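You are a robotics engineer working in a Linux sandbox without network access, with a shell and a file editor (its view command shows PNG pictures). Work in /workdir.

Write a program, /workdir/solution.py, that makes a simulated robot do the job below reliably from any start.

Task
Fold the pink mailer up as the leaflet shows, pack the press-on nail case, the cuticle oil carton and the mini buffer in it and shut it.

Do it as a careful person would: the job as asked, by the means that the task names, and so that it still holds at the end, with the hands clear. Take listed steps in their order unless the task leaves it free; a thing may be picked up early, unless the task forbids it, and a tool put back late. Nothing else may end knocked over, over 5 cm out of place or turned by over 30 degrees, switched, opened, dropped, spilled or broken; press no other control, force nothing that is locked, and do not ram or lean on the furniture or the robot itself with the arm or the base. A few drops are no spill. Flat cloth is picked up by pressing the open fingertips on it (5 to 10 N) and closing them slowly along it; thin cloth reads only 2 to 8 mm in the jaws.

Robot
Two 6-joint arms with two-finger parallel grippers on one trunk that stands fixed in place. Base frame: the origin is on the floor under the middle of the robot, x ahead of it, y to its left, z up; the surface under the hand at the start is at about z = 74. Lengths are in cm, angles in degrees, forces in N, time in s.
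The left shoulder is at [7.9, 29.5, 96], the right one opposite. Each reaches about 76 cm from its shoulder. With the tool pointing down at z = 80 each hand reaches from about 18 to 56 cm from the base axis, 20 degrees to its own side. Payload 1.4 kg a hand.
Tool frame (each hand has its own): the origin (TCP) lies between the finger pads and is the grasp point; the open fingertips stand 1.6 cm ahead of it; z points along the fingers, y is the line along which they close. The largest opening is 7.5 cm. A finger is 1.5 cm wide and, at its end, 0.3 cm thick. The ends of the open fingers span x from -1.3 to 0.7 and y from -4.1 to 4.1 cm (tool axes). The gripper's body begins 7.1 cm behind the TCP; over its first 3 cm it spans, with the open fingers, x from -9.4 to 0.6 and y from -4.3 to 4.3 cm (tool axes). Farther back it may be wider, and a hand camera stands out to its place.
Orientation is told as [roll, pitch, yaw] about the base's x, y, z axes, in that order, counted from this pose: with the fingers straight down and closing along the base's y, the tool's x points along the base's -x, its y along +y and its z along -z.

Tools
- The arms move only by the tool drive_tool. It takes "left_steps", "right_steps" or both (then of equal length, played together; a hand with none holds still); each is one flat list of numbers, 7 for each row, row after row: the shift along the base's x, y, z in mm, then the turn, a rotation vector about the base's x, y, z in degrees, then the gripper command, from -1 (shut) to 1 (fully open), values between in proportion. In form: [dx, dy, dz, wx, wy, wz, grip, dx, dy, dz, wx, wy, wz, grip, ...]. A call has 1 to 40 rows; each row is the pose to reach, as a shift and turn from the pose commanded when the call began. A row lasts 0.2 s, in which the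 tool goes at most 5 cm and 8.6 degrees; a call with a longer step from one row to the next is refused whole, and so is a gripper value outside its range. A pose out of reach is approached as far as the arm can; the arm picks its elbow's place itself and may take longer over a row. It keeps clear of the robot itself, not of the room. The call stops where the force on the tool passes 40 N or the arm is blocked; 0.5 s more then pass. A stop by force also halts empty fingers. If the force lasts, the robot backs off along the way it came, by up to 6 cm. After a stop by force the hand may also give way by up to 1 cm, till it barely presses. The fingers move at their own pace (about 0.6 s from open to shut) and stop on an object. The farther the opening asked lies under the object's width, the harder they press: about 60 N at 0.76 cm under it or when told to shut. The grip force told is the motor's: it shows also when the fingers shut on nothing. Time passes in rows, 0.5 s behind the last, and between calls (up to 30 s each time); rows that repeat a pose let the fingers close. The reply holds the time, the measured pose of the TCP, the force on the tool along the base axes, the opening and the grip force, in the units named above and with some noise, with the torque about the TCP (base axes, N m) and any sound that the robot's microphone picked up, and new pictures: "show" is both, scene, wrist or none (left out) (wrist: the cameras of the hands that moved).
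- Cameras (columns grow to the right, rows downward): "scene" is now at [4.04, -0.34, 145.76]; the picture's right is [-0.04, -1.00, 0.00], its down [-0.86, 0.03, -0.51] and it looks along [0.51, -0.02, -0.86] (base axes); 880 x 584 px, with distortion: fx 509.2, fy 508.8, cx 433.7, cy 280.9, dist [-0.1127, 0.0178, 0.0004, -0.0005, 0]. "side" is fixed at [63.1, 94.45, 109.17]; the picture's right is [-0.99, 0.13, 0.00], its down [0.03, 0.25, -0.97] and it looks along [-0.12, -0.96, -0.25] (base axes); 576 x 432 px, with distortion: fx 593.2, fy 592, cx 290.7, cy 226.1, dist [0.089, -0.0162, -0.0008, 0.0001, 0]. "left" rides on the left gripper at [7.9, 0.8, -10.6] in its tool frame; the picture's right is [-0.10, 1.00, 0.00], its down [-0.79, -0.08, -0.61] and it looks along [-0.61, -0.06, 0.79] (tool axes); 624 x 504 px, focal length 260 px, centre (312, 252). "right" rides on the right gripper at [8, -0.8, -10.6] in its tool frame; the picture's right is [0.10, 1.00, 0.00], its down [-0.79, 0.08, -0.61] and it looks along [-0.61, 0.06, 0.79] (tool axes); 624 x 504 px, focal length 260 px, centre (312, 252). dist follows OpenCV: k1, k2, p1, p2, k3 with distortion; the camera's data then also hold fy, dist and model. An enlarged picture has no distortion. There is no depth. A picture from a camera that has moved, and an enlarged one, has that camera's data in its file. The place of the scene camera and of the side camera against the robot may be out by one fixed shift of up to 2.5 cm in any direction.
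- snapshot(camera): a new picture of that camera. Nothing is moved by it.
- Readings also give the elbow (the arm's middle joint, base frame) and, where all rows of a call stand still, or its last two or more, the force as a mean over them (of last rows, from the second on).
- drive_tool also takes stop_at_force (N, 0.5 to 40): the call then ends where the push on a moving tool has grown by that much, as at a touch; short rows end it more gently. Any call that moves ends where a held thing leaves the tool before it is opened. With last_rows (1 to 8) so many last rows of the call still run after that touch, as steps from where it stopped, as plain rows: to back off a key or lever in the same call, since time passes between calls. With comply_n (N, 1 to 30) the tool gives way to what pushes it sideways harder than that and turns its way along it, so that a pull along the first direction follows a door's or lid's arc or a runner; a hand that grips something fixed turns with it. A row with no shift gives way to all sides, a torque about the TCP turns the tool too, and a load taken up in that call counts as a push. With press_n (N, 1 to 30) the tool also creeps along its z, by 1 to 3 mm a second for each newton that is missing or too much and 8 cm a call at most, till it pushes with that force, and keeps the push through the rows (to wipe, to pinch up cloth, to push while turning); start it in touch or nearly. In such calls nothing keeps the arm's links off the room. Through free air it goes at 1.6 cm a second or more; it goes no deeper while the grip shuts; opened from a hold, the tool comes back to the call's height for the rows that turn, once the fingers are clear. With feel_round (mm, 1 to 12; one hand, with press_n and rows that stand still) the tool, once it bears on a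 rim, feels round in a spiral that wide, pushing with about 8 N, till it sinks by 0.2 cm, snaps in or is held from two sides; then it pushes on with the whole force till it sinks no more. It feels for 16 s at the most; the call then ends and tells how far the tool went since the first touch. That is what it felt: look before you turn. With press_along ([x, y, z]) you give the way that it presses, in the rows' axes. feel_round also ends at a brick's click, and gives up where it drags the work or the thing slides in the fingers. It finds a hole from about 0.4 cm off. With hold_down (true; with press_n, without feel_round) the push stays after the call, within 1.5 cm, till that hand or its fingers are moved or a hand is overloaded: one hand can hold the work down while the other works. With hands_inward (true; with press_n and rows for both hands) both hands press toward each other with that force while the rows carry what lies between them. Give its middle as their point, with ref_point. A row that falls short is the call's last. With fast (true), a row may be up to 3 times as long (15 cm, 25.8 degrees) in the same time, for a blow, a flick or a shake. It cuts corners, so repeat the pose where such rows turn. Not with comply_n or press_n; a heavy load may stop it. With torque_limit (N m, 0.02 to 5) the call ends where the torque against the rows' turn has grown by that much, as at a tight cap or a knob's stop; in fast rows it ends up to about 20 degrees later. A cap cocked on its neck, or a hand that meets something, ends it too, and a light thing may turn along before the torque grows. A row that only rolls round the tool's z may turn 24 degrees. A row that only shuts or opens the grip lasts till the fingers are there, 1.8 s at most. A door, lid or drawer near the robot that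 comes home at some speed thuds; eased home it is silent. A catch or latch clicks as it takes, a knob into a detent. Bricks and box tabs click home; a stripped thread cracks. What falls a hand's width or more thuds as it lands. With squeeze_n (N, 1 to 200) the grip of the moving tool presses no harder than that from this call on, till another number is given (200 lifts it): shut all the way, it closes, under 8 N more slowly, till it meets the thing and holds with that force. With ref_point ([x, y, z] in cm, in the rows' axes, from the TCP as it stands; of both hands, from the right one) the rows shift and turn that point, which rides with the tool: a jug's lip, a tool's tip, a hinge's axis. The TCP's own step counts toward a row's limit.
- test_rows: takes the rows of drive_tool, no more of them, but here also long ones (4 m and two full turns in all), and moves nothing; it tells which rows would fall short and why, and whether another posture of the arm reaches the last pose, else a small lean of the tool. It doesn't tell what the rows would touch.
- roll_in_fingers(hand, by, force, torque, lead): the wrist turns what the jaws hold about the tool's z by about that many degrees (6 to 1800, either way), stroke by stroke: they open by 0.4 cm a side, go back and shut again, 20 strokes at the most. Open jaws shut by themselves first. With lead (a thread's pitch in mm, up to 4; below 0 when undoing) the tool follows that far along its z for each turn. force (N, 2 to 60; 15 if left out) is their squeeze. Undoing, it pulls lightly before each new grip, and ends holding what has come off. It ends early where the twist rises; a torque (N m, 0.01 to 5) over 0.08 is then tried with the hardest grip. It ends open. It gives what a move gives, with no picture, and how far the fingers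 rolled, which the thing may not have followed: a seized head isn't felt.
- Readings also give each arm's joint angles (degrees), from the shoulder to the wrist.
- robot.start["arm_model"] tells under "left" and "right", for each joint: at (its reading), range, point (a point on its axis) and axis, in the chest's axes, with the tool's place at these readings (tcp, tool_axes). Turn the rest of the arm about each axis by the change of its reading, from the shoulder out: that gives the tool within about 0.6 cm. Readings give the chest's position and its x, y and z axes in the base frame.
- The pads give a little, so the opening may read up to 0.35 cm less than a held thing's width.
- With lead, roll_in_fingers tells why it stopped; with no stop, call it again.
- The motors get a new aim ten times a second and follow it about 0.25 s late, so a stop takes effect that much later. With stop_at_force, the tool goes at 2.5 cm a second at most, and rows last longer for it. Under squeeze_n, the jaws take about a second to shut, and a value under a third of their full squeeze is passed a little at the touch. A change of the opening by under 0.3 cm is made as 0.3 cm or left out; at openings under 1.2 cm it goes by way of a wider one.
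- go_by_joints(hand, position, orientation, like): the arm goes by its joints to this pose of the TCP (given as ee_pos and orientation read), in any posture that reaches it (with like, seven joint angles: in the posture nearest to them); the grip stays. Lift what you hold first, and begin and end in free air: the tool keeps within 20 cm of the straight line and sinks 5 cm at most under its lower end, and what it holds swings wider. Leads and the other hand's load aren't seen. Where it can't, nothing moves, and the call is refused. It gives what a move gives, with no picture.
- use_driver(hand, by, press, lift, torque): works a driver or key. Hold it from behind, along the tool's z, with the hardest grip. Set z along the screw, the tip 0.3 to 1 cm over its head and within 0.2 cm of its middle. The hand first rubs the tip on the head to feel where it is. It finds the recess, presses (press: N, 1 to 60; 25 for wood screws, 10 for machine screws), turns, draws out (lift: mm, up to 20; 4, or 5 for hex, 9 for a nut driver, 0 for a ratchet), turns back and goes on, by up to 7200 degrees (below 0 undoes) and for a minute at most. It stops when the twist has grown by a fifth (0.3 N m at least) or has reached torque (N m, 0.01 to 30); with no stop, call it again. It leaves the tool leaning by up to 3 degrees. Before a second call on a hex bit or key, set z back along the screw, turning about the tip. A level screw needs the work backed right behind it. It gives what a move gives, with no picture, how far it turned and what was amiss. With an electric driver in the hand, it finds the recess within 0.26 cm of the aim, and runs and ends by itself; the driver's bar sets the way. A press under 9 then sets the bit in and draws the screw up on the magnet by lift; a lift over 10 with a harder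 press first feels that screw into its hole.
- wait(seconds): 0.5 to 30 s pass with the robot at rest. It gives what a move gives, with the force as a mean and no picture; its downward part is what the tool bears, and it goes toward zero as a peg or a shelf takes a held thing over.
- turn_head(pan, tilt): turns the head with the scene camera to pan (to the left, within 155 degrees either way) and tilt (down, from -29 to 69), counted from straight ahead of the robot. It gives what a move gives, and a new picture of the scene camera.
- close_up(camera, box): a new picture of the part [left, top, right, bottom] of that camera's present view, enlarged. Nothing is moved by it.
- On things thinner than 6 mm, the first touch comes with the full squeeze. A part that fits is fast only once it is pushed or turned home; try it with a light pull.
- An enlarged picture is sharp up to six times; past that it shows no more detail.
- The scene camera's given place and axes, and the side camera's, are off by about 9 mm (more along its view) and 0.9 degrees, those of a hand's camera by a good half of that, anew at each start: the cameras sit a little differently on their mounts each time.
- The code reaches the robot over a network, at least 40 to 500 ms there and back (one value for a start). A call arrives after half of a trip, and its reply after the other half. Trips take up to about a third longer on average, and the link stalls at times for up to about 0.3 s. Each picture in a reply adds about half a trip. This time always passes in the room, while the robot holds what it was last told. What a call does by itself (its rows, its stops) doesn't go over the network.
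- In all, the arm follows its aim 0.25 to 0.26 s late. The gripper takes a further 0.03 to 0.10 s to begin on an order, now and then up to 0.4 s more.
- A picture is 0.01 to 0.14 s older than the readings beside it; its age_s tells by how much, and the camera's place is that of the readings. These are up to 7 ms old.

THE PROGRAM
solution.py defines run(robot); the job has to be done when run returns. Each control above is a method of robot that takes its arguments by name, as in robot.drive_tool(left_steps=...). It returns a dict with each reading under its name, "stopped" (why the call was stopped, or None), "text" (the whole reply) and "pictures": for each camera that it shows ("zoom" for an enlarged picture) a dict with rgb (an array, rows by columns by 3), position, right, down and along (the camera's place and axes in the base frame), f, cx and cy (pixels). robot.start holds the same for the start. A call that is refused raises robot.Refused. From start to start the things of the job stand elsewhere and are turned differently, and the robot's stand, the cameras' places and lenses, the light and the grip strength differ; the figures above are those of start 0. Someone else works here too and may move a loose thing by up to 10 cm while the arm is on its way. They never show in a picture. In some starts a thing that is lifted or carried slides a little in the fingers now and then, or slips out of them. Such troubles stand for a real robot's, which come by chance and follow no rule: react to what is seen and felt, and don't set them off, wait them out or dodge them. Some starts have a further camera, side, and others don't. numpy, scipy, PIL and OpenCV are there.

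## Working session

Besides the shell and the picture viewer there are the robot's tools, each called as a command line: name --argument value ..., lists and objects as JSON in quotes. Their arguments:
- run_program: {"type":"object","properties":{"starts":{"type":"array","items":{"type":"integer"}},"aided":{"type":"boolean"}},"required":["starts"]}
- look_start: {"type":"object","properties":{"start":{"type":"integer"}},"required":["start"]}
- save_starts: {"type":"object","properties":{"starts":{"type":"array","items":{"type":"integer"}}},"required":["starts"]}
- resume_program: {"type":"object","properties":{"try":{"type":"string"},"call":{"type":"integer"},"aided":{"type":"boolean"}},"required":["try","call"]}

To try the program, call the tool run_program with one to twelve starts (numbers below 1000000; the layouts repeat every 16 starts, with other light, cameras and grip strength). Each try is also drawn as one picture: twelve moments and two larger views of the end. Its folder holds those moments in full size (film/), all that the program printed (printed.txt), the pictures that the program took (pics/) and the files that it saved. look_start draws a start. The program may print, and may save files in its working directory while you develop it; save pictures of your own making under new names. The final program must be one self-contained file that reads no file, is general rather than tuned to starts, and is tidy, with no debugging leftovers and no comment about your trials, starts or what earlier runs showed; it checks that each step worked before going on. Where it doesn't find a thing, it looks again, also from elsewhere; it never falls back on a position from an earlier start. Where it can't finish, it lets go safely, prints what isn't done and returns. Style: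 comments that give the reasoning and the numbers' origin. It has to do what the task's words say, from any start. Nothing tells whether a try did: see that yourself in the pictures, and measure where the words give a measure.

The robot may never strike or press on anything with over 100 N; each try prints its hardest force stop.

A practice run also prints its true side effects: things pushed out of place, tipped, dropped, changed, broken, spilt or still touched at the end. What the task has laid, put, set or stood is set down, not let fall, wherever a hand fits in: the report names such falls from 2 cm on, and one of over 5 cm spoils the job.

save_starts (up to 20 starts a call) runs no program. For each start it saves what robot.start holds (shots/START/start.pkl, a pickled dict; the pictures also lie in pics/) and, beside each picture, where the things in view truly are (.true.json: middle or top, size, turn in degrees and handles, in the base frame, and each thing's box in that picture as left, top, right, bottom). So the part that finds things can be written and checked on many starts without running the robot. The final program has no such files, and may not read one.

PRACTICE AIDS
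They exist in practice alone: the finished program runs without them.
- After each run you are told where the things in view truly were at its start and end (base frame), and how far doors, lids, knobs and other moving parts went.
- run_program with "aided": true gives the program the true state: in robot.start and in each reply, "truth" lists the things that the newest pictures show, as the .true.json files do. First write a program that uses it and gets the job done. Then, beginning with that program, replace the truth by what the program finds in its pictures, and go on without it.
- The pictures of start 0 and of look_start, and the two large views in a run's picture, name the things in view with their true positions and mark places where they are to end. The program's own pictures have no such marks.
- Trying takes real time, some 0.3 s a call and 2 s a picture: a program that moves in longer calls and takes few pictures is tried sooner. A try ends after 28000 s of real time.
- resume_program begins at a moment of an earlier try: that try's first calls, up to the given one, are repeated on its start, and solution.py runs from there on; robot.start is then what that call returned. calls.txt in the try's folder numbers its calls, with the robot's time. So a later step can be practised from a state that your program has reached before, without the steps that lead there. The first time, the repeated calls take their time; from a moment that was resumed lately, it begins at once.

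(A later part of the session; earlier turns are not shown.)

```bash
cd /workdir; cd src; cat a_geo.py b_arm.py c_rig.py d_model.py
```

```text
from collections import namedtuple
from itertools import product

import cv2
import numpy as np
from scipy.optimize import least_squares
from scipy.spatial.transform import Rotation

# ---------------------------------------------------------------- geometry (cm, degrees, N)

TABLE = 74.0
UP, ZERO = np.array([0.0, 0.0, 1.0]), np.zeros(3)
HANDS = ('left', 'right')
OTHER = {'left': 'right', 'right': 'left'}


def vec(*a):
    return np.array(a[0] if len(a) == 1 else a, float)


def norm(v):
    return np.linalg.norm(v, axis=-1)


def unit(v):
    return vec(v) / (norm(v)[..., None] + 1e-12)


def dot(a, b):
    return (a * b).sum(-1)


def cos(deg):
    return np.cos(np.radians(deg))


def sin(deg):
    return np.sin(np.radians(deg))


def atan2(y, x):
    return np.degrees(np.arctan2(y, x))


def wrap(deg, period=360):
    return (deg + period / 2) % period - period / 2


def spin(w):
    """The rotation matrix of a rotation vector."""
    return Rotation.from_rotvec(w, degrees=True).as_matrix()


def rot(axis, deg):
    return spin(unit(axis) * deg)


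def rotvec(R):
    return Rotation.from_matrix(R).as_rotvec(degrees=True)


def axes(z, x):
    """Tool axes with the fingers along z and the camera's side as near to x as can be."""
    z = unit(z)
    x = unit(x - z * dot(x, z)[..., None])
    return np.stack([x, np.cross(z, x), z], -1)


def project(cam, P):
    P = np.atleast_2d(P) - cam['position']
    depth = P @ cam['along']
    x, y = P @ cam['right'] / depth, P @ cam['down'] / depth
    if 'dist' in cam:
        k1, k2, p1, p2, k3 = cam['dist']
        r = x * x + y * y
        k = 1 + k1 * r + k2 * r * r + k3 * r ** 3
        x, y = x * k + 2 * p1 * x * y + p2 * (r + 2 * x * x), y * k + p1 * (r + 2 * y * y) + 2 * p2 * x * y
    return np.stack([cam['f'] * x + cam['cx'], cam.get('fy', cam['f']) * y + cam['cy']], -1)


class Failed(Exception):
    """A step did not work; the text says which."""


# ---------------------------------------------------------------- the arms

# Link lengths and joint ranges as robot.start['arm_model'] gives them; the left arm mirrors the right.
MIRROR = {'right': 1, 'left': -1}
FOOT = {'right': vec(6, -30, 96), 'left': vec(6, 30, 96)}
UPPER_ARM, FOREARM, FOREARM_BEND, WRIST = 26.4, 25.22, 13.76, 7.39
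TCP_FROM_WRIST = vec(4.39, 0, 16.63)
RANGES = vec([(-148, 173), (-88, 118), (2, 175), (-88, 88), (2, 178), (-118, 118)])
STIFFNESS = vec(75, 75, 78, 12, 13, 12)  # N m a radian: the joints' torque over their lag while the hand presses
TIP = 1.6
WIDE = 7.5


def arm_plane(azimuth):
    """The way out from the shoulder, and the way across the arm's plane."""
    out = np.stack([cos(azimuth), sin(azimuth), 0 * azimuth], -1)
    return out, np.cross(UP, out)


def dipped(out, deg):
    return out * cos(deg)[..., None] - UP * sin(deg)[..., None]


def ik(hand, P, R):
    """Joint angles for TCP poses, the degrees left to the nearest limit, and shoulder, elbow and wrist joints."""
    wrist = P - R @ TCP_FROM_WRIST
    azimuth = atan2(wrist[..., 1] - FOOT[hand][1], wrist[..., 0] - FOOT[hand][0])
    out, across = arm_plane(azimuth)
    x, z = R[..., 0], R[..., 2]
    pitch = atan2(-z[..., 2], dot(z, out))
    swing = np.degrees(np.arcsin(np.clip(dot(z, across), -1, 1)))
    shoulder, knuckle = FOOT[hand] + 2 * out, wrist - WRIST * dipped(out, pitch)
    span = norm(knuckle - shoulder)

    def angle_between(a, b, opposite):
        return np.degrees(np.arccos(np.clip((a * a + b * b - opposite ** 2) / (2 * a * b), -1, 1)))
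    q2 = 90 - atan2((knuckle - shoulder)[..., 2], dot(knuckle - shoulder, out)) - angle_between(UPPER_ARM, span, FOREARM)
    q3 = 180 - angle_between(UPPER_ARM, FOREARM, span) + FOREARM_BEND
    x0, m = -dipped(out, pitch - 90), MIRROR[hand]
    q = np.stack([m * azimuth, q2, q3, pitch - q2 - q3 + 90, 90 - m * swing, m * atan2(dot(np.cross(x0, x), z), dot(x0, x))], -1)
    # A straight elbow is a limit too: a centimetre of reach left counts as 8 degrees.
    margin = np.minimum(np.minimum(q - RANGES[:, 0], RANGES[:, 1] - q).min(-1), 8 * (UPPER_ARM + FOREARM - span))
    return q, margin, (shoulder, shoulder + UPPER_ARM * dipped(out, q2 - 90), knuckle, wrist)


def fk(hand, q):
    m = MIRROR[hand]
    out, across = arm_plane(m * q[..., 0])
    forearm = q[..., 1] + q[..., 2] - 90
    pitch, swing, roll = forearm + q[..., 3], (m * (90 - q[..., 4]))[..., None], m * q[..., 5:]
    wrist = (FOOT[hand] + 2 * out + UPPER_ARM * dipped(out, q[..., 1] - 90)
             + FOREARM * dipped(out, forearm - FOREARM_BEND) + WRIST * dipped(out, pitch))
    z, x0 = dipped(out, pitch) * cos(swing) + across * sin(swing), -dipped(out, pitch - 90)
    R = axes(z, x0 * cos(roll) + np.cross(z, x0) * sin(roll))
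    return wrist + R @ TCP_FROM_WRIST, R


def give(hand, q, push):
    """By how many degrees the joints yield when the fingertips push with a force."""
    P, R = fk(hand, q[..., None, :] + 0.1 * np.eye(7, 6))
    tips = P + TIP * R[..., 2]
    levers = (tips[..., :6, :] - tips[..., 6:, :]) / 100 / np.radians(0.1)
    return np.degrees(dot(levers, push[..., None, :]) / STIFFNESS)


def hand_balls():
    """Balls that fill a hand, as the pictures show it: x, y, z, radius, and the side to which each opens."""
    # A finger is a plate that widens at 45 degrees away from the camera, toward its 'heel', and thickens to 2.4 cm.
    # Along its rim the balls lie so close that no card fits between them.
    plate = [(.4, 1.4), (.35, .6), (.25, -.35), (.15, -1.45), (0, -2.9), (-.4, -4.9),
             (-.45, 1.4), (-.95, .85), (-1.5, .2), (-2.15, -.55), (-2.85, -1.35), (-3.55, -2.3), (-4.6, -3.5), (-6.4, -4.7), (-8.6, -5.4),
             (-1.7, -2.4), (-2.6, -4.4)]
    radii = np.interp([-z for _, z in plate], (-1.6, 1.2, 5.5), (.18, .38, 1.2))
    balls = [(x, s * r, z, r, s) for (x, z), r in zip(plate, radii) for s in (-1, 1)]
    fingers = len(balls)
    balls += [(x, y, -7.5, 1.4, 0) for x in (-.7, -3.3, -5.9, -8.5) for y in (-3, -1, 1, 3)]
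    balls += [(-4.4, 0, z, 3, 0) for z in (-10.5, -13, -15.5, -18)]
    balls += [(8.5, 0, -12, 2.3, 0), (5, 0, -12.4, .9, 0), (3, 0, -12.4, .9, 0), (1, 0, -12.4, .9, 0)]
    return vec(balls), fingers


BALLS, FINGER_BALLS = hand_balls()


def body(hand, P, R, opening):
    """Middles and radii of balls that fill hand and arm, and the degrees left to the joints' limits."""
    _, margin, (shoulder, elbow, knuckle, wrist) = ik(hand, P, R)
    local = BALLS[:, :3] + (np.asarray(opening)[..., None] * BALLS[:, 4] / 2)[..., None] * vec(0, 1, 0)
    back = unit(np.cross(wrist - knuckle, np.cross(UP, wrist - FOOT[hand])))
    arm = [wrist + 5.5 * back, knuckle + 4 * back] + [knuckle + (elbow - knuckle) * k for k in np.linspace(0, 1, 6)]
    arm.append((shoulder + elbow) / 2)
    X = np.concatenate([P[..., None, :] + local @ np.swapaxes(R, -1, -2), np.stack(arm, -2)], -2)
    return X, np.r_[BALLS[:, 3], 3.4, 3.4, 4.2, 4.2, 4.4, 4.6, 5, 5.5, 5.5], margin


def fingertip(R, opening, toward):
    """From the TCP to the end of the gripping face of the finger that is farther toward a direction."""
    return R[..., 2] * TIP + R[..., 1] * (np.sign(dot(R[..., 1], toward)) * opening / 2)[..., None]


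def corner_drop(R):
    """How far the lower corner of a leaning finger's 1.2 cm wide end lies under its middle."""
    return 0.6 * np.abs(R[..., 2, 0])[..., None] * UP


# ---------------------------------------------------------------- moving

# Friction stops each joint this far short of its aim (read off aim and arrival in free moves, less a sixth).
SLACK = vec(0.28, 1.15, 0.85, 1.1, 1.0, 0.9)
# A pose to reach (None keeps the last), the force of the fingertips there, and the mailer as it then is.
Step = namedtuple('Step', 'p R jaws push mailer', defaults=(None, None, None, ZERO, None))


def in_small_steps(steps):
    """The same path with a step about every millimetre."""
    path = [steps[0]]
    for a, b in zip(steps, steps[1:]):
        turn, n = rotvec(b.R @ a.R.T), int(10 * norm(b.p - a.p)) + 1
        path += [Step(a.p + k * (b.p - a.p), spin(k * turn) @ a.R, a.jaws + k * (b.jaws - a.jaws), a.push + k * (b.push - a.push), b.mailer)
                 for k in np.arange(1, n + 1) / n]
    return path


class Hand:
    """What is known of one hand. Poses are true ones: readings put right by what its camera last saw."""

    def __init__(self, name, reading):
        self.name = name
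        self.shift, self.turn = np.zeros(3), np.eye(3)
        self.mounts = []
        self.holding = None
        self.read(reading)
        self.jaws = self.opening
        self.resume()

    def read(self, reading):
        turned = Rotation.from_euler('xyz', reading[self.name + '_orientation'], degrees=True).as_matrix()
        self.raw = vec(reading[self.name + '_ee_pos']), turned @ np.diag([-1.0, 1.0, -1.0])
        self.opening = reading[self.name + '_opening']
        self.force = vec(reading[self.name + '_ft_force'])

    def resume(self):
        """After a stop the robot's aim is where the hand is."""
        self.joints, self.heading, self.push = ik(self.name, *self.raw)[0], np.zeros(6), ZERO

    @property
    def pose(self):
        return self.raw[0] + self.shift, self.turn @ self.raw[1]

    @property
    def aim(self):
        p, R = fk(self.name, self.joints)
        return p + self.shift, self.turn @ R

    def command(self, p, R, push):
        q = ik(self.name, p - self.shift, self.turn.T @ R)[0]
        self.heading = np.clip(self.heading + (q - self.joints) / 0.15, -1, 1)
        self.joints, self.push = q, push
        return self.commanded()

    def commanded(self):
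        """Each joint is led by its slack and by what it yields to the push, so that the hand keeps its pose."""
        return fk(self.name, self.joints + SLACK * self.heading + give(self.name, self.joints, self.push))


class Rig:
    """The robot's calls, and the newest readings."""

    def __init__(self, robot):
        self.robot = robot
        self.hands = {name: Hand(name, robot.start) for name in HANDS}
        self.reply = robot.start

    def call(self, name, **args):
        self.reply = getattr(self.robot, name)(**args)
        for hand in self.hands.values():
            if hand.name + '_ee_pos' in self.reply:
                hand.read(self.reply)
        return self.reply

    def picture(self, camera):
        return self.call('snapshot', camera=camera)['pictures'][camera]

    def move(self, name, steps, stride=2.5, rest=0, **options):
        """Drive through steps, by stride cm a row at most; 3.5 N of push are a centimetre. True if nothing stopped the hand."""
        hand = self.hands[name]
        rows = [(*hand.commanded(), 0)]
        for step in steps:
            (p, R), push = hand.aim, hand.push
            shift, turn = (ZERO if step.p is None else step.p - p), (ZERO if step.R is None else rotvec(step.R @ R.T))
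            hand.jaws = hand.jaws if step.jaws is None else step.jaws
            n = int(max(norm(shift + (step.push - push) / 3.5) / stride, norm(turn) / 7) - 1e-3) + 1
            for k in np.arange(1, n + 1) / n:
                (a, Ra, _), (b, Rb) = rows[-1], hand.command(p + shift * k, spin(turn * k) @ R, push + (step.push - push) * k)
                w = rotvec(Rb @ Ra.T)
                parts = int(max(norm(b - a) / 4.9, norm(w) / 8.5)) + 1
                rows += [(a + (b - a) * j, spin(w * j) @ Ra, hand.jaws) for j in np.arange(1, parts + 1) / parts]
        rows += rows[-1:] * rest
        for first in range(0, len(rows) - 1, 40):
            p0, R0, _ = rows[first]
            numbers = [float(v) for p, R, jaws in rows[first + 1:first + 41]
                       for v in (*(10 * (p - p0)), *rotvec(R @ R0.T), np.clip(2 * jaws / WIDE - 1, -1, 1))]
            reply = self.call('drive_tool', **{name + '_steps': numbers}, **options)
            if reply['stopped'] or 'out of reach' in reply['text']:
                hand.resume()
                return False
        return True

    def go(self, name, p=None, R=None, jaws=None, push=ZERO, **options):
        return self.move(name, [Step(p, R, jaws, push)], **options)

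    def follow(self, name, steps, pace=1.3, most=4.5):
        """Work along a path against a load that is only roughly known. True if the hand got to its end.

        The aim gains a pace with each call, but in the direction that the path has where the lagging hand truly is.
        """
        hand, path = self.hands[name], in_small_steps(steps)
        P = vec([step.p for step in path])
        along = np.r_[0, np.cumsum(norm(np.diff(P, axis=0)))]
        tangents, i, lag, aside = unit(np.gradient(P, axis=0)), 0, 0.0, np.zeros(3)
        while along[-1] - along[i] > 0.25:
            k = min(np.searchsorted(along, along[i] + pace), len(P) - 1)
            if lag > most or not self.move(name, [path[k]._replace(p=P[k] + lag * tangents[k] + aside)], stride=0.7):
                return False
            i += np.argmin(norm(P[i:k + 25] - hand.pose[0]))
            lag += max(along[k] - along[i], 0.3) if k == len(P) - 1 else along[k] - along[i]
            aside += 0.6 * (P[i] - hand.pose[0])
            aside -= tangents[i] * (aside @ tangents[i])
            aside *= min(1, 2.5 / (norm(aside) + 1e-9))
            self.trace(name, path[i], lag, norm(aside))
        return True

    def trace(self, *a):
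        pass

    def settle(self, name, step, within=0.2, tries=2):
        """Add what the hand still lacks of a pose to its aim."""
        hand = self.hands[name]
        for _ in range(tries):
            p, R = hand.pose
            error = rotvec(step.R @ R.T)
            if norm(step.p - p) < within and norm(error) < 2.5:
                break
            self.go(name, hand.aim[0] + 0.9 * (step.p - p), spin(0.7 * error) @ hand.aim[1], push=hand.push)


# ---------------------------------------------------------------- the mailer

CARD = 0.3


def blank():
    """Panel -> (parent, a point of its crease, the way out from it, outline), measured on the flat blank.

    u runs to the right and v to the back, from the middle of the base.
    """
    def box(u0, u1, v0, v1):
        return [(u0, v0), (u1, v0), (u1, v1), (u0, v1)]
    tuck = [(-8.17, 23.6), (8.17, 23.6), (8.17, 27.5), (6.4, 29.3), (-6.4, 29.3), (-8.17, 27.5)]
    ear = [(9.5, 6.1), (14.95, 6.1), (14.95, 10.3), (12.35, 11.75), (9.5, 11.75)]
    wing = [(8.73 + 5.27 * k, 12.4 + 5.0 * k ** 1.8) for k in np.linspace(0, 1, 6)] + [(14, 21.1), (8.73, 23)]
    inner = [(16.82, -5.6), (22.85, -5.3), (22.85, 5.3), (16.82, 5.6)]
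    panels = {'base': (None, (0, 0), (1, 0), box(-9.82, 9.82, -5.9, 5.9)),
              'front': ('base', (0, -5.9), (0, -1), box(-9.48, 9.48, -12.2, -5.9)),
              'back': ('base', (0, 5.9), (0, 1), box(-9.48, 9.48, 5.9, 12.2)),
              'lid': ('back', (0, 12.2), (0, 1), box(-8.73, 8.73, 12.2, 23.6)),
              'tuck': ('lid', (0, 23.6), (0, 1), tuck)}
    for side, s in (('R', 1), ('L', -1)):
        for name, parent, crease, outline in (('fear', 'front', 9.5, [(u, -v) for u, v in ear]), ('bear', 'back', 9.5, ear),
                                              ('wing', 'lid', 8.73, wing), ('outer', 'base', 9.82, box(9.82, 16.12, -5.9, 5.9)),
                                              ('top', 'outer' + side, 16.12, box(16.12, 16.82, -5.6, 5.6)),
                                              ('inner', 'top' + side, 16.82, inner)):
            panels[name + side] = parent, (s * crease, 0), (s, 0), [(s * u, v) for u, v in outline]
    return panels


def half_planes(outline):
    """Inward normals and offsets of a convex outline's sides."""
    P = vec(outline)
    N = unit((np.roll(P, -1, 0) - P)[:, ::-1] * (-1, 1))
    N *= np.sign(dot(P.mean(0) - P, N))[:, None]
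    return N.T, dot(P, N)


PANELS = blank()
SIDES = {name: half_planes(panel[3]) for name, panel in PANELS.items()}
SIGN = {'R': 1, 'L': -1}


def springs_back_to(bend):
    """The angle at which a crease rests after it was bent this far (a line through measured pairs)."""
    return 0.62 * max(bend - 14, 0)


def bend_for(rest):
    return rest / 0.62 + 14


def crease_torque(length, bend, rest=0):
    """N cm that hold a crease of this length at an angle: elastic near its rest, and softer where it yields."""
    return 0.028 * length * min(bend - rest, bend - springs_back_to(bend))


class Mailer:
    """The middle and turn of the base, and the angle of every crease; the base's is how far it is rocked back."""

    def __init__(self, centre, yaw, **angles):
        self.centre, self.yaw = vec(centre[0], centre[1], TABLE), yaw
        self.angle = {name: angles.get(name, 0.0) for name in PANELS}
        self.R = rot(UP, yaw)
        self.u, self.v = self.R[:, 0], self.R[:, 1]
        rocked = self.R @ rot((-1, 0, 0), self.angle['base'])
        self.frames = {'base': (rocked, self.at(0, 5.9, CARD / 2) - 5.9 * rocked[:, 1])}

    def but(self, **angles):
        return Mailer(self.centre, self.yaw, **{**self.angle, **angles})

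    def moved(self, centre, yaw):
        return Mailer(centre, yaw, **self.angle)

    def at(self, u, v, z=0.0):
        return self.centre + self.R @ vec(u, v, z)

    def local(self, p):
        return (p - self.centre) @ self.R

    def frame(self, name):
        """Turn and shift that take a panel from the flat blank to where it is."""
        if name not in self.frames:
            parent, crease, out, _ = PANELS[name]
            R, t = self.frame(parent)
            Q = R @ rot((out[1], -out[0], 0), self.angle[name])
            self.frames[name] = Q, t + (R - Q) @ vec(*crease, 0)
        return self.frames[name]

    def on(self, name, uv, over=0.0):
        """Where points of the blank are, so far over the middle of the card."""
        R, t = self.frame(name)
        return t + vec(uv) @ R[:, :2].T + over * R[:, 2]

    def across(self, name):
        """The way from a panel's crease to its free edge, and the way that it faces."""
        R = self.frame(name)[0]
        return R @ vec(*PANELS[name][2], 0), R[:, 2]

    def crease(self, name):
        """A point of a panel's crease, the way out from it on the flat, and the way that the panel first rises."""
        parent, point, out, _ = PANELS[name]
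        R = self.frame(parent)[0]
        return self.on(parent, point), R @ vec(*out, 0), R[:, 2]

    def outline(self, name):
        return self.on(name, PANELS[name][3])

    def beside(self, name, X):
        """How far points lie outside a panel's outline (below 0: inside), and how far over its middle."""
        R, t = self.frame(name)
        L, (N, offset) = (X - t) @ R, SIDES[name]
        return (offset - L[..., :2] @ N).max(-1), L[..., 2]

    def gap(self, name, X):
        outside, over = self.beside(name, X)
        return np.hypot(np.maximum(outside, 0), over) - CARD / 2
```

```bash
cd /workdir/src; cat f_plan.py g_ways.py
```

```text
# ---------------------------------------------------------------- planning

ROOMY = 2.5                                      # more clearance than this is no better
CHEST = vec(-50, -50, 79.5), vec(16.1, 50, 85.4)  # the plate under the arms, which the robot guards
PARKED = {name: fk(name, vec(-70, 10, 85, 70, 90, 0)) for name in HANDS}  # out at the sides, out of the head's view
# A hand is steered by its fingertips, so a gap counts for more there than at the wrist. They may touch what they work on.
WORTH = np.r_[np.interp(BALLS[:, 2], (-8, 1.6), (1, 3)), np.ones(9)]
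AT_WORK = np.r_[np.where(BALLS[:, 2] > -3, 9, 0), np.zeros(9)]


def ball_gaps(X, r, Y, s):
    """The least gap between each set of balls X[i] and the balls Y."""
    squares = dot(X, X)[..., None] + dot(Y, Y) - 2 * X @ Y.T
    return (np.sqrt(np.maximum(squares, 0)) - s - r[:, None]).min((-1, -2))


def commanded(hand, P, R, push):
    """The poses by which the command leads a pushing hand. It is these that the robot keeps clear of its other arm."""
    q = ik(hand, P, R)[0]
    return fk(hand, q + give(hand, q, push + 0 * P))


class Space:
    """Where an arm may be: inside its limits, and clear of robot, table, mailer and whatever else stands there."""

    def __init__(self):
        self.things = []
        self.skew = {name: np.eye(3) for name in HANDS}

    def reach(self, hand, P, R, push=ZERO):
        """The room to the joints' limits, 5 degrees to the cm. It is the command, which leads a pushing hand, that must be in reach."""
        q, margin, _ = ik(hand, P, self.skew[hand].T @ R)
        if push.any():
            q = q + give(hand, q, push + 0 * P)
            margin = np.minimum(margin, np.minimum(q - RANGES[:, 0], RANGES[:, 1] - q).min(-1) + 2)
        return (margin - 3) / 5

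    def room(self, hand, P, R, jaws, mailer, touching=(), other=None):
        """The clearance of poses in cm."""
        X, r, _ = body(hand, P, R, jaws)
        gap = X[..., 2] - TABLE + AT_WORK * ('table' in touching)
        for name in PANELS:
            # Panels that lie flat are part of the table.
            if mailer.outline(name)[:, 2].max() > TABLE + 0.7:
                gap = np.minimum(gap, mailer.gap(name, X) + AT_WORK * (name in touching))
        off = np.maximum(CHEST[0] - X, X - CHEST[1])
        far = np.min([norm(np.maximum(off, 0)) + np.minimum(off.max(-1), 0)] + [thing.gap(X) for thing in self.things], 0)
        room = np.minimum(np.minimum((gap - r) * WORTH, far - r).min(-1), self.reach(hand, P, R))
        return room if other is None else np.minimum(room, ball_gaps(X, r, *other) - 1)

    def rate(self, hand, steps, touching, other=None):
        """The least clearance along the steps for each of the choices that they hold."""
        room = np.minimum(np.min([self.reach(hand, step.p, step.R, step.push) for step in steps], 0), ROOMY)
        for step in steps:
            i = np.flatnonzero(room > -0.5)
            room[i] = np.minimum(room[i], self.room(hand, step.p[i], step.R[i], step.jaws, step.mailer, touching, other))
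        return room

    def route(self, hand, start, goal, jaws, mailer, other, touching=()):
        """Poses that lead from one pose to another through free air, and their least clearance."""
        def lifted(pose, rise, back):
            p, R = pose
            return [(p + rise * k * (UP * (1 - back) - R[:, 2] * back), R) for k in (.25, .5, .75, 1)]
        lifts = [(0, 0), (4, 0), (4, 1), (9, 0), (9, 1)]
        vias = list(product((0, 6, 13, 22), (0, 0.35, 0.75)))
        parked, best = ik(hand, *PARKED[hand])[0], None
        for first, last, (rise, inward) in sorted(product(lifts, lifts, vias), key=lambda c: c[0][0] + c[1][0] + c[2][0] + 25 * c[2][1]):
            up, down = lifted(start, *first), lifted(goal, *last)[::-1]
            a, b = ik(hand, *up[-1])[0], ik(hand, *down[0])[0]
            p, R = fk(hand, (a + b) / 2 * (1 - inward) + parked * inward)
            via, k = ik(hand, p + rise * UP, R)[0], np.linspace(0, 1, 2 + int(np.abs(b - a).max() / 7 + rise / 2 + 10 * inward))[:, None]
            poses = up + list(zip(*fk(hand, a + (b - a) * k + 4 * k * (1 - k) * (via - (a + b) / 2)))) + down + [goal]
            P, R = map(np.array, zip(*poses))
            room = self.room(hand, P, R, jaws, mailer, touching, other)
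            # The ends are as close to things as the work needs; from there the clearance has to grow.
            wanted = np.min([np.full(len(P), 2.0)] + [room[i] + 0.3 * norm(P - P[i]) for i in (0, -1)], 0)
            lack = (wanted - room).max() + max(0.0, -room.min())
            if best is None or lack < best[0] - 0.1:
                best = lack, poses, room.min()
            if best[0] < 0.25:
                break
        return best[1:]


def turns(out, leans, tilts, twists):
    """Tool axes in the mailer's frame, and a cost: leaning toward out and along the crease, closing along out."""
    out = vec(*out, 0)
    lean, tilt, twist = vec(list(product(leans, tilts, twists))).T
    along = np.cross(UP, out)
    R = spin(np.outer(lean, along)) @ spin(np.outer(tilt, out)) @ spin(np.outer(twist, UP)) @ axes(-UP, along)
    return R, np.abs(lean - leans[0]) / 80 + np.abs(tilt) / 80 + np.abs(wrap(twist, 180)) / 200


def leaning(leans, headings=8, rolls=12):
    """Tool axes that lean by these angles in every direction and are rolled every way, and their leans."""
    lean, heading, roll = vec([c for c in product(leans, np.arange(headings) * 360 / headings, np.arange(rolls) * 360 / rolls)
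                               if c[0] or not c[1]]).T
    return spin(arm_plane(heading)[0] * lean[:, None]) @ spin(np.outer(roll, UP)) @ axes(-UP, vec(1, 0, 0)), lean


class Way:
    """A piece of work and the ways to do it. steps(mailer, turn, spot) gives its poses, for one choice or for many."""

    def __init__(self, steps, turned, spots, touching, cost=0.0):
        self.steps, self.touching = steps, touching
        self.turn, self.cost = np.repeat(turned[0], len(spots), 0), np.repeat(turned[1], len(spots)) + cost
        self.spot = np.tile(vec(spots), (len(turned[0]), 1))


class Plan:
    """One way, the hand that takes it, and the other hand's hold."""

    def __init__(self, way, i, hand, hold, room, score):
        self.way, self.i, self.hand, self.hold, self.room, self.score = way, i, hand, hold, room, score

    def steps(self, mailer):
        return list(self.way.steps(mailer, self.way.turn[self.i], self.way.spot[self.i]))


def alone(space, mailer, way, hand, other, like=None):
    """The best way for one hand beside the balls of the other arm, with the tool turned much like a given one."""
    steps = list(way.steps(mailer, way.turn, way.spot))
    room = space.rate(hand, steps, way.touching, other)
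    score = room - way.cost - (0 if like is None else norm(rotvec(steps[0].R @ like.T)) / 60)
    i = np.argmax(np.where(room > 0, score, room - 99))
    return Plan(way, i, hand, None, room[i], score[i])


def choose(space, mailer, ways, holds, held=None):
    """The best pair of a way to work and a hold for the other hand. held is a hold that a hand has already."""
    best = None
    for way, hand in product(ways, HANDS):
        steps = list(way.steps(mailer, way.turn, way.spot))
        room = space.rate(hand, steps, way.touching)
        order = [i for i in np.argsort(way.cost - room)[:25] if room[i] > -0.5]
        if not order or (best and room[order[0]] - way.cost[order[0]] <= best.score):
            continue
        if not holds:
            best = Plan(way, order[0], hand, None, room[order[0]], room[order[0]] - way.cost[order[0]])
            continue
        other, states, options = OTHER[hand], [step.mailer for step in (steps[0], steps[len(steps) // 2], steps[-1])], []
        for hold in holds:
            first, second, *_, last = hold.steps(mailer, hold.turn, hold.spot)
            rooms = space.rate(other, [first, second] + [last._replace(mailer=state) for state in states], hold.touching)
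            costs = hold.cost - 0.8 * (np.arange(len(rooms)) == held.i if held and held.way is hold and held.hand == other else 0)
            options += [(rooms[j], costs[j], hold, j, last.p[j], last.R[j], last.jaws) for j in np.argsort(costs - rooms)[:400] if rooms[j] > -0.5]
        if not options:
            continue
        rooms, costs, kinds, numbers, P, R, jaws = map(np.array, zip(*options))
        Y, s, _ = body(other, P, R, jaws)
        for i in order:
            bound = np.minimum(rooms, room[i]) - costs - way.cost[i]
            j = np.flatnonzero(bound > (best.score + 0.05 if best else -9))
            if len(j):
                poses = [(step.p[i], step.R[i], step.jaws) for step in steps[:-1:2] + steps[-1:]]
                poses += [(*commanded(hand, step.p[i], step.R[i], (step.push + 0 * step.p)[i]), step.jaws) for step in steps[-1:2:-2]]
                X = np.concatenate([body(hand, *pose)[0][::2] for pose in poses])
                gaps = np.minimum(ball_gaps(np.float32(Y[j]), s, np.float32(X), np.resize(s[::2], len(X))) - 1.2, np.minimum(rooms[j], room[i]))
                k = np.argmax(gaps - costs[j])
                score = gaps[k] - costs[j[k]] - way.cost[i]
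                if not best or score > best.score:
                    best = Plan(way, i, hand, Plan(kinds[j[k]], numbers[j[k]], other, None, gaps[k], 0), gaps[k], score)
    return best


# ---------------------------------------------------------------- ways to handle card

SWEEP_JAWS = 3.5
ROCK = 16
GRIP_OF_TABLE = 0.65  # friction of card on the table, from the force while dragging
# Places on the free edges for a finger, clear of the thumb notch and of the tabs.
EDGE = {'front': [(u, -12.2) for u in (-4, 4)],
        **{'inner' + side: [(s * 22.85, 0)] for side, s in SIGN.items()},
        **{'wing' + side: [(s * 14, 19)] for side, s in SIGN.items()}}


def press_on(spots, force=22, drag_to=None):
    """Shut fingertips stand on card that lies on the table, to hold it or to drag it along."""
    def steps(mailer, turn, spot):
        R = mailer.R @ turn
        p = mailer.on('base', spot, CARD / 2) - R[..., 2] * TIP + corner_drop(R)
        yield Step(p + 4 * UP, R, 0, ZERO, mailer)
        yield Step(p + UP, R, 0, ZERO, mailer)
        yield Step(p, R, 0, -force * UP, mailer)
        for k in () if drag_to is None else (0, 0.5, 1):
            shift = drag_to.centre - mailer.centre
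            yield Step(p + k * shift, R, 0, force * (GRIP_OF_TABLE * unit(shift) - UP), mailer.moved(mailer.centre + k * shift, mailer.yaw))
    R, lean = leaning((0, 11, 22, 32))
    return Way(steps, (R, 0.7 * (lean / 32) ** 2), spots, ('table',))


def rock_back():
    """Shut fingertips press on the raised lid. The mailer rocks about its back crease, and what lay flat leaves the table."""
    def steps(mailer, turn, spot):
        R, rocked = mailer.R @ turn, mailer.but(base=ROCK)
        offset = corner_drop(R) - R[..., 2] * TIP
        yield Step(mailer.on('lid', spot, CARD / 2) + offset + 3 * UP, R, 0, ZERO, mailer)
        yield Step(mailer.on('lid', spot, CARD / 2) + offset, R, 0, ZERO, mailer)
        yield Step(rocked.on('lid', spot, CARD / 2) + offset, R, 0, ZERO, rocked)
    R, lean = leaning((0, 11, 22, 32))
    return Way(steps, (R, lean / 100), [(0, 19), (0, 16.5)], ('lid',))


def flip_up(name, force):
    """The outer finger's pad slides against a flat edge, bears hard on it, and carries it up by friction."""
    def steps(mailer, turn, spot):
        R, out = mailer.R @ turn, mailer.crease(name)[1]
        offset = corner_drop(R) - fingertip(R, WIDE, out) - CARD / 2 * UP
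        p = mailer.on(name, spot) * (1, 1, 0) + (TABLE + CARD / 2) * UP + offset
        yield Step(p + out + 4 * UP, R, WIDE, ZERO, mailer)
        yield Step(p + out + 0.8 * UP, R, WIDE, ZERO, mailer)
        yield Step(p + out, R, WIDE, -5 * UP, mailer)
        yield Step(p, R, WIDE, -5 * UP - force * out, mailer)
        for angle, share in ((16, 1), (30, 1), (45, 0.8), (60, 0.4)):
            state = mailer.but(**{name: angle})
            yield Step(state.on(name, spot) + offset, R, WIDE, -share * force * out, state)
    # The least lean that keeps the inner finger off the card: the edge slips sooner with more.
    return Way(steps, turns(PANELS[name][2], (6.5,), (0, -12, 12, -24, 24, -34, 34), (0, 180)), EDGE[name], ('table', name))


def bearing(mailer, name, spot, R, depth, jaws):
    """Where the TCP is when the outer finger bears on a panel's outer face, so far in from its free edge.

    While the panel is flatter than the finger, it is the edge that lies on the finger.
    """
    edge, out = mailer.on(name, spot, -CARD / 2), mailer.crease(name)[1]
    along, face = mailer.across(name)
    finger = -R[..., 2]
    return edge - depth * np.where(dot(finger, face)[..., None] > 0, finger, along) - fingertip(R, jaws, out)


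def sweep_over(name, bend, length, rest):
    """The outer finger goes under a raised panel, leaning, and comes upright as it pushes the panel round its level crease.

    Upright, it keeps its height however the load makes the soft wrist lag.
    """
    def steps(mailer, turn, spot):
        rest, (crease, out, up) = mailer.angle[name], mailer.crease(name)
        jaws = SWEEP_JAWS if rest > 5 else WIDE
        mailer = mailer if rest > 5 else mailer.but(**{name: 17})
        width = dot(mailer.on(name, spot) - crease, mailer.across(name)[0])[..., None]

        def turned(angle):
            return rot(np.cross(up, out), np.interp(angle, (35, 80), (27, 0))) @ mailer.R @ turn
        R = turned(rest)
        bite = np.clip((mailer.on(name, spot)[..., 2:] - TABLE - 0.3 - corner_drop(R)[..., 2:]) / -R[..., 2:, 2], 0, 1.8)
        p, down = bearing(mailer, name, spot, R, bite, jaws), 4 * (bite < 1.8)
        yield Step(p + 2 * out + 4 * UP, R, jaws, ZERO, mailer)
        yield Step(p + 2 * out, R, jaws, -down * UP, mailer)
        yield Step(p + 0.1 * UP, R, jaws, -6 * out * (rest > 5), mailer)
        for angle in [a for a in (25, 45, 65, 85, 110, 132) if mailer.angle[name] + 7 < a < bend - 10] + [bend]:
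            state, depth = mailer.but(**{name: angle}), np.interp(angle, (110, 132), (2, 1.4))
            along, face = state.across(name)
            # A flat edge stays on the finger by friction, which takes a push toward the crease.
            push = face * crease_torque(length, angle, rest) / (width - depth * (angle > 80)) - along * np.interp(angle, (35, 80), (6, 0))
            yield Step(bearing(state, name, spot, turned(angle), depth, SWEEP_JAWS), turned(angle), SWEEP_JAWS, push, state)
    # Under a low edge there is no room for a slanting fingertip.
    tilts, twists = ((0, -15, 15), (0, 180)) if rest < 20 else ((0, -18, 18, -32, 32), (0, 180, 20, -20, 160, 200))
    return Way(steps, turns(PANELS[name][2], (6, 15, -3), tilts, twists), EDGE[name], ('table', name))


def roll_over(side):
    """The inner finger carries a side flap up and over; the outer one comes down behind the outer wall and backs it."""
    outer, top, inner = (name + side for name in ('outer', 'top', 'inner'))

    def steps(mailer, turn, spot):
        out, mailer = mailer.crease(outer)[1], mailer.but(back=90)
        # Angles of the outer wall and of the two creases of its top together, as equally stiff creases share a push.
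        for k, (wall, fold) in enumerate([(6, 10), (25, 25), (45, 42), (68, 58), (84, 75), (88, 100), (90, 125), (90, 150)]):
            state, slope = mailer.but(**{outer: wall, top: fold / 2, inner: fold / 2}), wall + fold
            R = rot(np.cross(UP, out), np.interp(slope, (50, 125), (34, 0))) @ mailer.R @ turn
            # It ends off the middle, so that the finger's heel is clear of the walls.
            v = np.interp(slope, (16, 160), (0, 2)) * turn[..., 1, :1]
            edge, (along, face) = state.on(inner, spot + v * (0, 1), -CARD / 2), state.across(inner)
            tip = edge - np.where(dot(R[..., 2], face)[..., None] < 0, -(2.0 if k == 0 else 2.8) * R[..., 2] - 0.6 * out, 1.9 * along - 0.15 * out)
            jaws = 0 if slope < 130 else min(WIDE, dot(state.crease(top)[0] - state.on(inner, (SIGN[side] * 21, 0)), out) + np.interp(fold, (100, 125), (2.5, 0.6)))
            p = tip - fingertip(R, jaws, -out)
            if k == 0:
                yield Step(p + 2.5 * out + 4 * UP, R, 0, ZERO, mailer)
                yield Step(p + 2.5 * out, R, 0, ZERO, mailer)
            yield Step(p, R, jaws, face * crease_torque(11, fold / 2) / 4.2 * (fold < 120), state)
        p = state.on(top, spot * 0 + (SIGN[side] * 16.47, 0) + v * (0, 1)) * (1, 1, 0) + p * (0, 0, 1)
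        yield Step(p, R, 2, ZERO, mailer.but(**{outer: 90, top: 90, inner: 90}))
    return Way(steps, turns(PANELS[outer][2], (0,), (0, -15, 15, -28, 28), (0, 180)), EDGE[inner], ('table', outer, top, inner, 'fear' + side, 'bear' + side))


def swing_in(name, bend):
    """Shut fingers reach down beside an upright ear and push it round its crease."""
    (s, _), (_, t) = PANELS[name][2], PANELS[PANELS[name][0]][2]

    def steps(mailer, turn, spot):
        R, rest = mailer.R @ turn, mailer.angle[name]
        for k, angle in enumerate(np.linspace(rest - 18, bend, 3 + int((bend - rest) / 20))):
            state = mailer.but(**{name: angle})
            p, face = state.on(name, spot) - TIP * R[..., 2], state.across(name)[1]
            # The fingers widen upward, so it may be the ear's top edge that meets them first.
            outside, over = state.beside(name, p[..., None, :] + BALLS[:FINGER_BALLS, :3] @ np.swapaxes(R, -1, -2))
            p = p - face * np.where(outside < 0, over + BALLS[:FINGER_BALLS, 3] + CARD / 2, 0).max(-1)[..., None]
            if k == 0:
                yield Step(p + 5 * UP, R, 0, ZERO, mailer)
            yield Step(p, R, 0, crease_torque(5.65, max(angle, rest), rest) / 3.8 * face, state if k else mailer)
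    R, lean = leaning((0, 12, 24))
    heel = atan2(t * R[:, 1, 0], -s * R[:, 0, 0])
    keep = np.abs(heel + 15) < 80
    return Way(steps, (R[keep], (lean / 40 + np.abs(heel + 15) / 120)[keep]), [(s * 13.5, t * 8.9), (s * 14, t * 9.4)], (name,))


def pinch(mailer, name, turn, spot):
    """The pose of a hand whose fingertips reach to a spot of a panel; turn is given in the panel's frame."""
    R = mailer.frame(name)[0] @ turn
    return mailer.on(name, spot) - TIP * R[..., 2], R


def in_plane(out, slants):
    """Tool axes, in a panel's frame, that come over its edge on one side and close on its faces, and their cost."""
    out = vec(*out, 0)
    slant, side = vec(list(product(slants, (1, -1)))).T
    return spin(np.outer(slant, UP)) @ axes(-out + 0 * side[:, None], np.outer(side, np.cross(UP, out))), np.abs(slant) / 100


def take_wall(name, out, spots, goal=None):
    """An upright wall is pinched from above, to keep it and the mailer in place or to slide them to a goal."""
    def steps(mailer, turn, spot):
        p, R = pinch(mailer, name, turn, spot)
        yield Step(p - 6 * R[..., 2], R, 3, ZERO, mailer)
        yield Step(p, R, 3, ZERO, mailer)
        yield Step(p, R, 0, ZERO, mailer)
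        for k in () if goal is None else np.linspace(0, 1, 7):
            state = mailer.moved(mailer.centre + k * (goal.centre - mailer.centre), mailer.yaw + k * (goal.yaw - mailer.yaw))
            yield Step(*pinch(state, name, turn, spot), 0, -2 * UP, state)
    return Way(steps, in_plane(out, (0, -15, 15, -30, 30, -45, 45)), spots, (name,))


def take_ear(side):
    """A back ear is pinched and drawn down onto the base, which sets the back wall upright and holds the mailer."""
    name = 'bear' + side

    def steps(mailer, turn, spot):
        p, R = pinch(mailer, name, turn, spot)
        yield Step(p - 5 * R[..., 2], R, 2.6, ZERO, mailer)
        yield Step(p, R, 2.6, ZERO, mailer)
        for k in (0, 0.5, 1):
            state = mailer.but(**{n: (1 - k) * mailer.angle[n] + k * 90 for n in ('back', name)})
            yield Step(*pinch(state, name, turn, spot), 0, -10 * k * UP, state)
    return Way(steps, in_plane((0, 1), (0, -12, 12, -24, 24, -36, 36)), [(SIGN[side] * 13, 8.3)], (name, 'fear' + side))


def z_fold(bend, wing, lid):
    """The right wing, pinched, carries the lid's crease round the back wall's arc while the lid keeps its slope."""
    def steps(mailer, turn, spot):
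        p, R = pinch(mailer, 'wingR', turn, spot)
        yield Step(p - 5 * R[..., 2], R, 3.5, ZERO, mailer)
        yield Step(p, R, 3.5, ZERO, mailer)
        rest = mailer.angle['back']
        for back in np.linspace(rest, bend, 8):
            slope = np.interp(back, (rest, rest + 30, bend), (rest + mailer.angle['lid'], lid - 12, lid))
            state = mailer.but(back=back, lid=slope - back, wingR=np.interp(back, (rest, rest + 30), (mailer.angle['wingR'], wing)))
            # A push along the wall holds the base down and takes torque off the pinch.
            force, (along, face) = (crease_torque(19, back, rest) + crease_torque(17.5, max(back - slope, 0))) / 6.3, state.across('back')
            yield Step(*pinch(state, 'wingR', turn, spot), 0, force * (face - 0.5 * along), state)
    return Way(steps, in_plane((1, 0), (0, -15, 15, -30, 30, -45, 45)), [(10.6, 18.5)], ('wingR',), abs(wing - 80) / 60 + abs(lid - 40) / 60)


ON_BASE = press_on(list(product((-7, -3.5, 0, 3.5, 7), (-3, 0, 3))))
ON_LID = press_on(list(product((-4, 0, 3), (10, 15, 19))))


BY_BACK = press_on(list(product((0, 2, 4, 6), (-2,))))
BY_FRONT = press_on(list(product((-3, 0, 3), (0, 2.5))), 17)
AWAY_FROM = {side: press_on(list(product(s * vec(-6, -3, 0), (-2, 0, 2))), 16) for side, s in SIGN.items()}
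AT_FRONT = take_wall('front', (0, -1), [(u, -8.6) for u in (-6.5, -4, 4, 6.5)])
```

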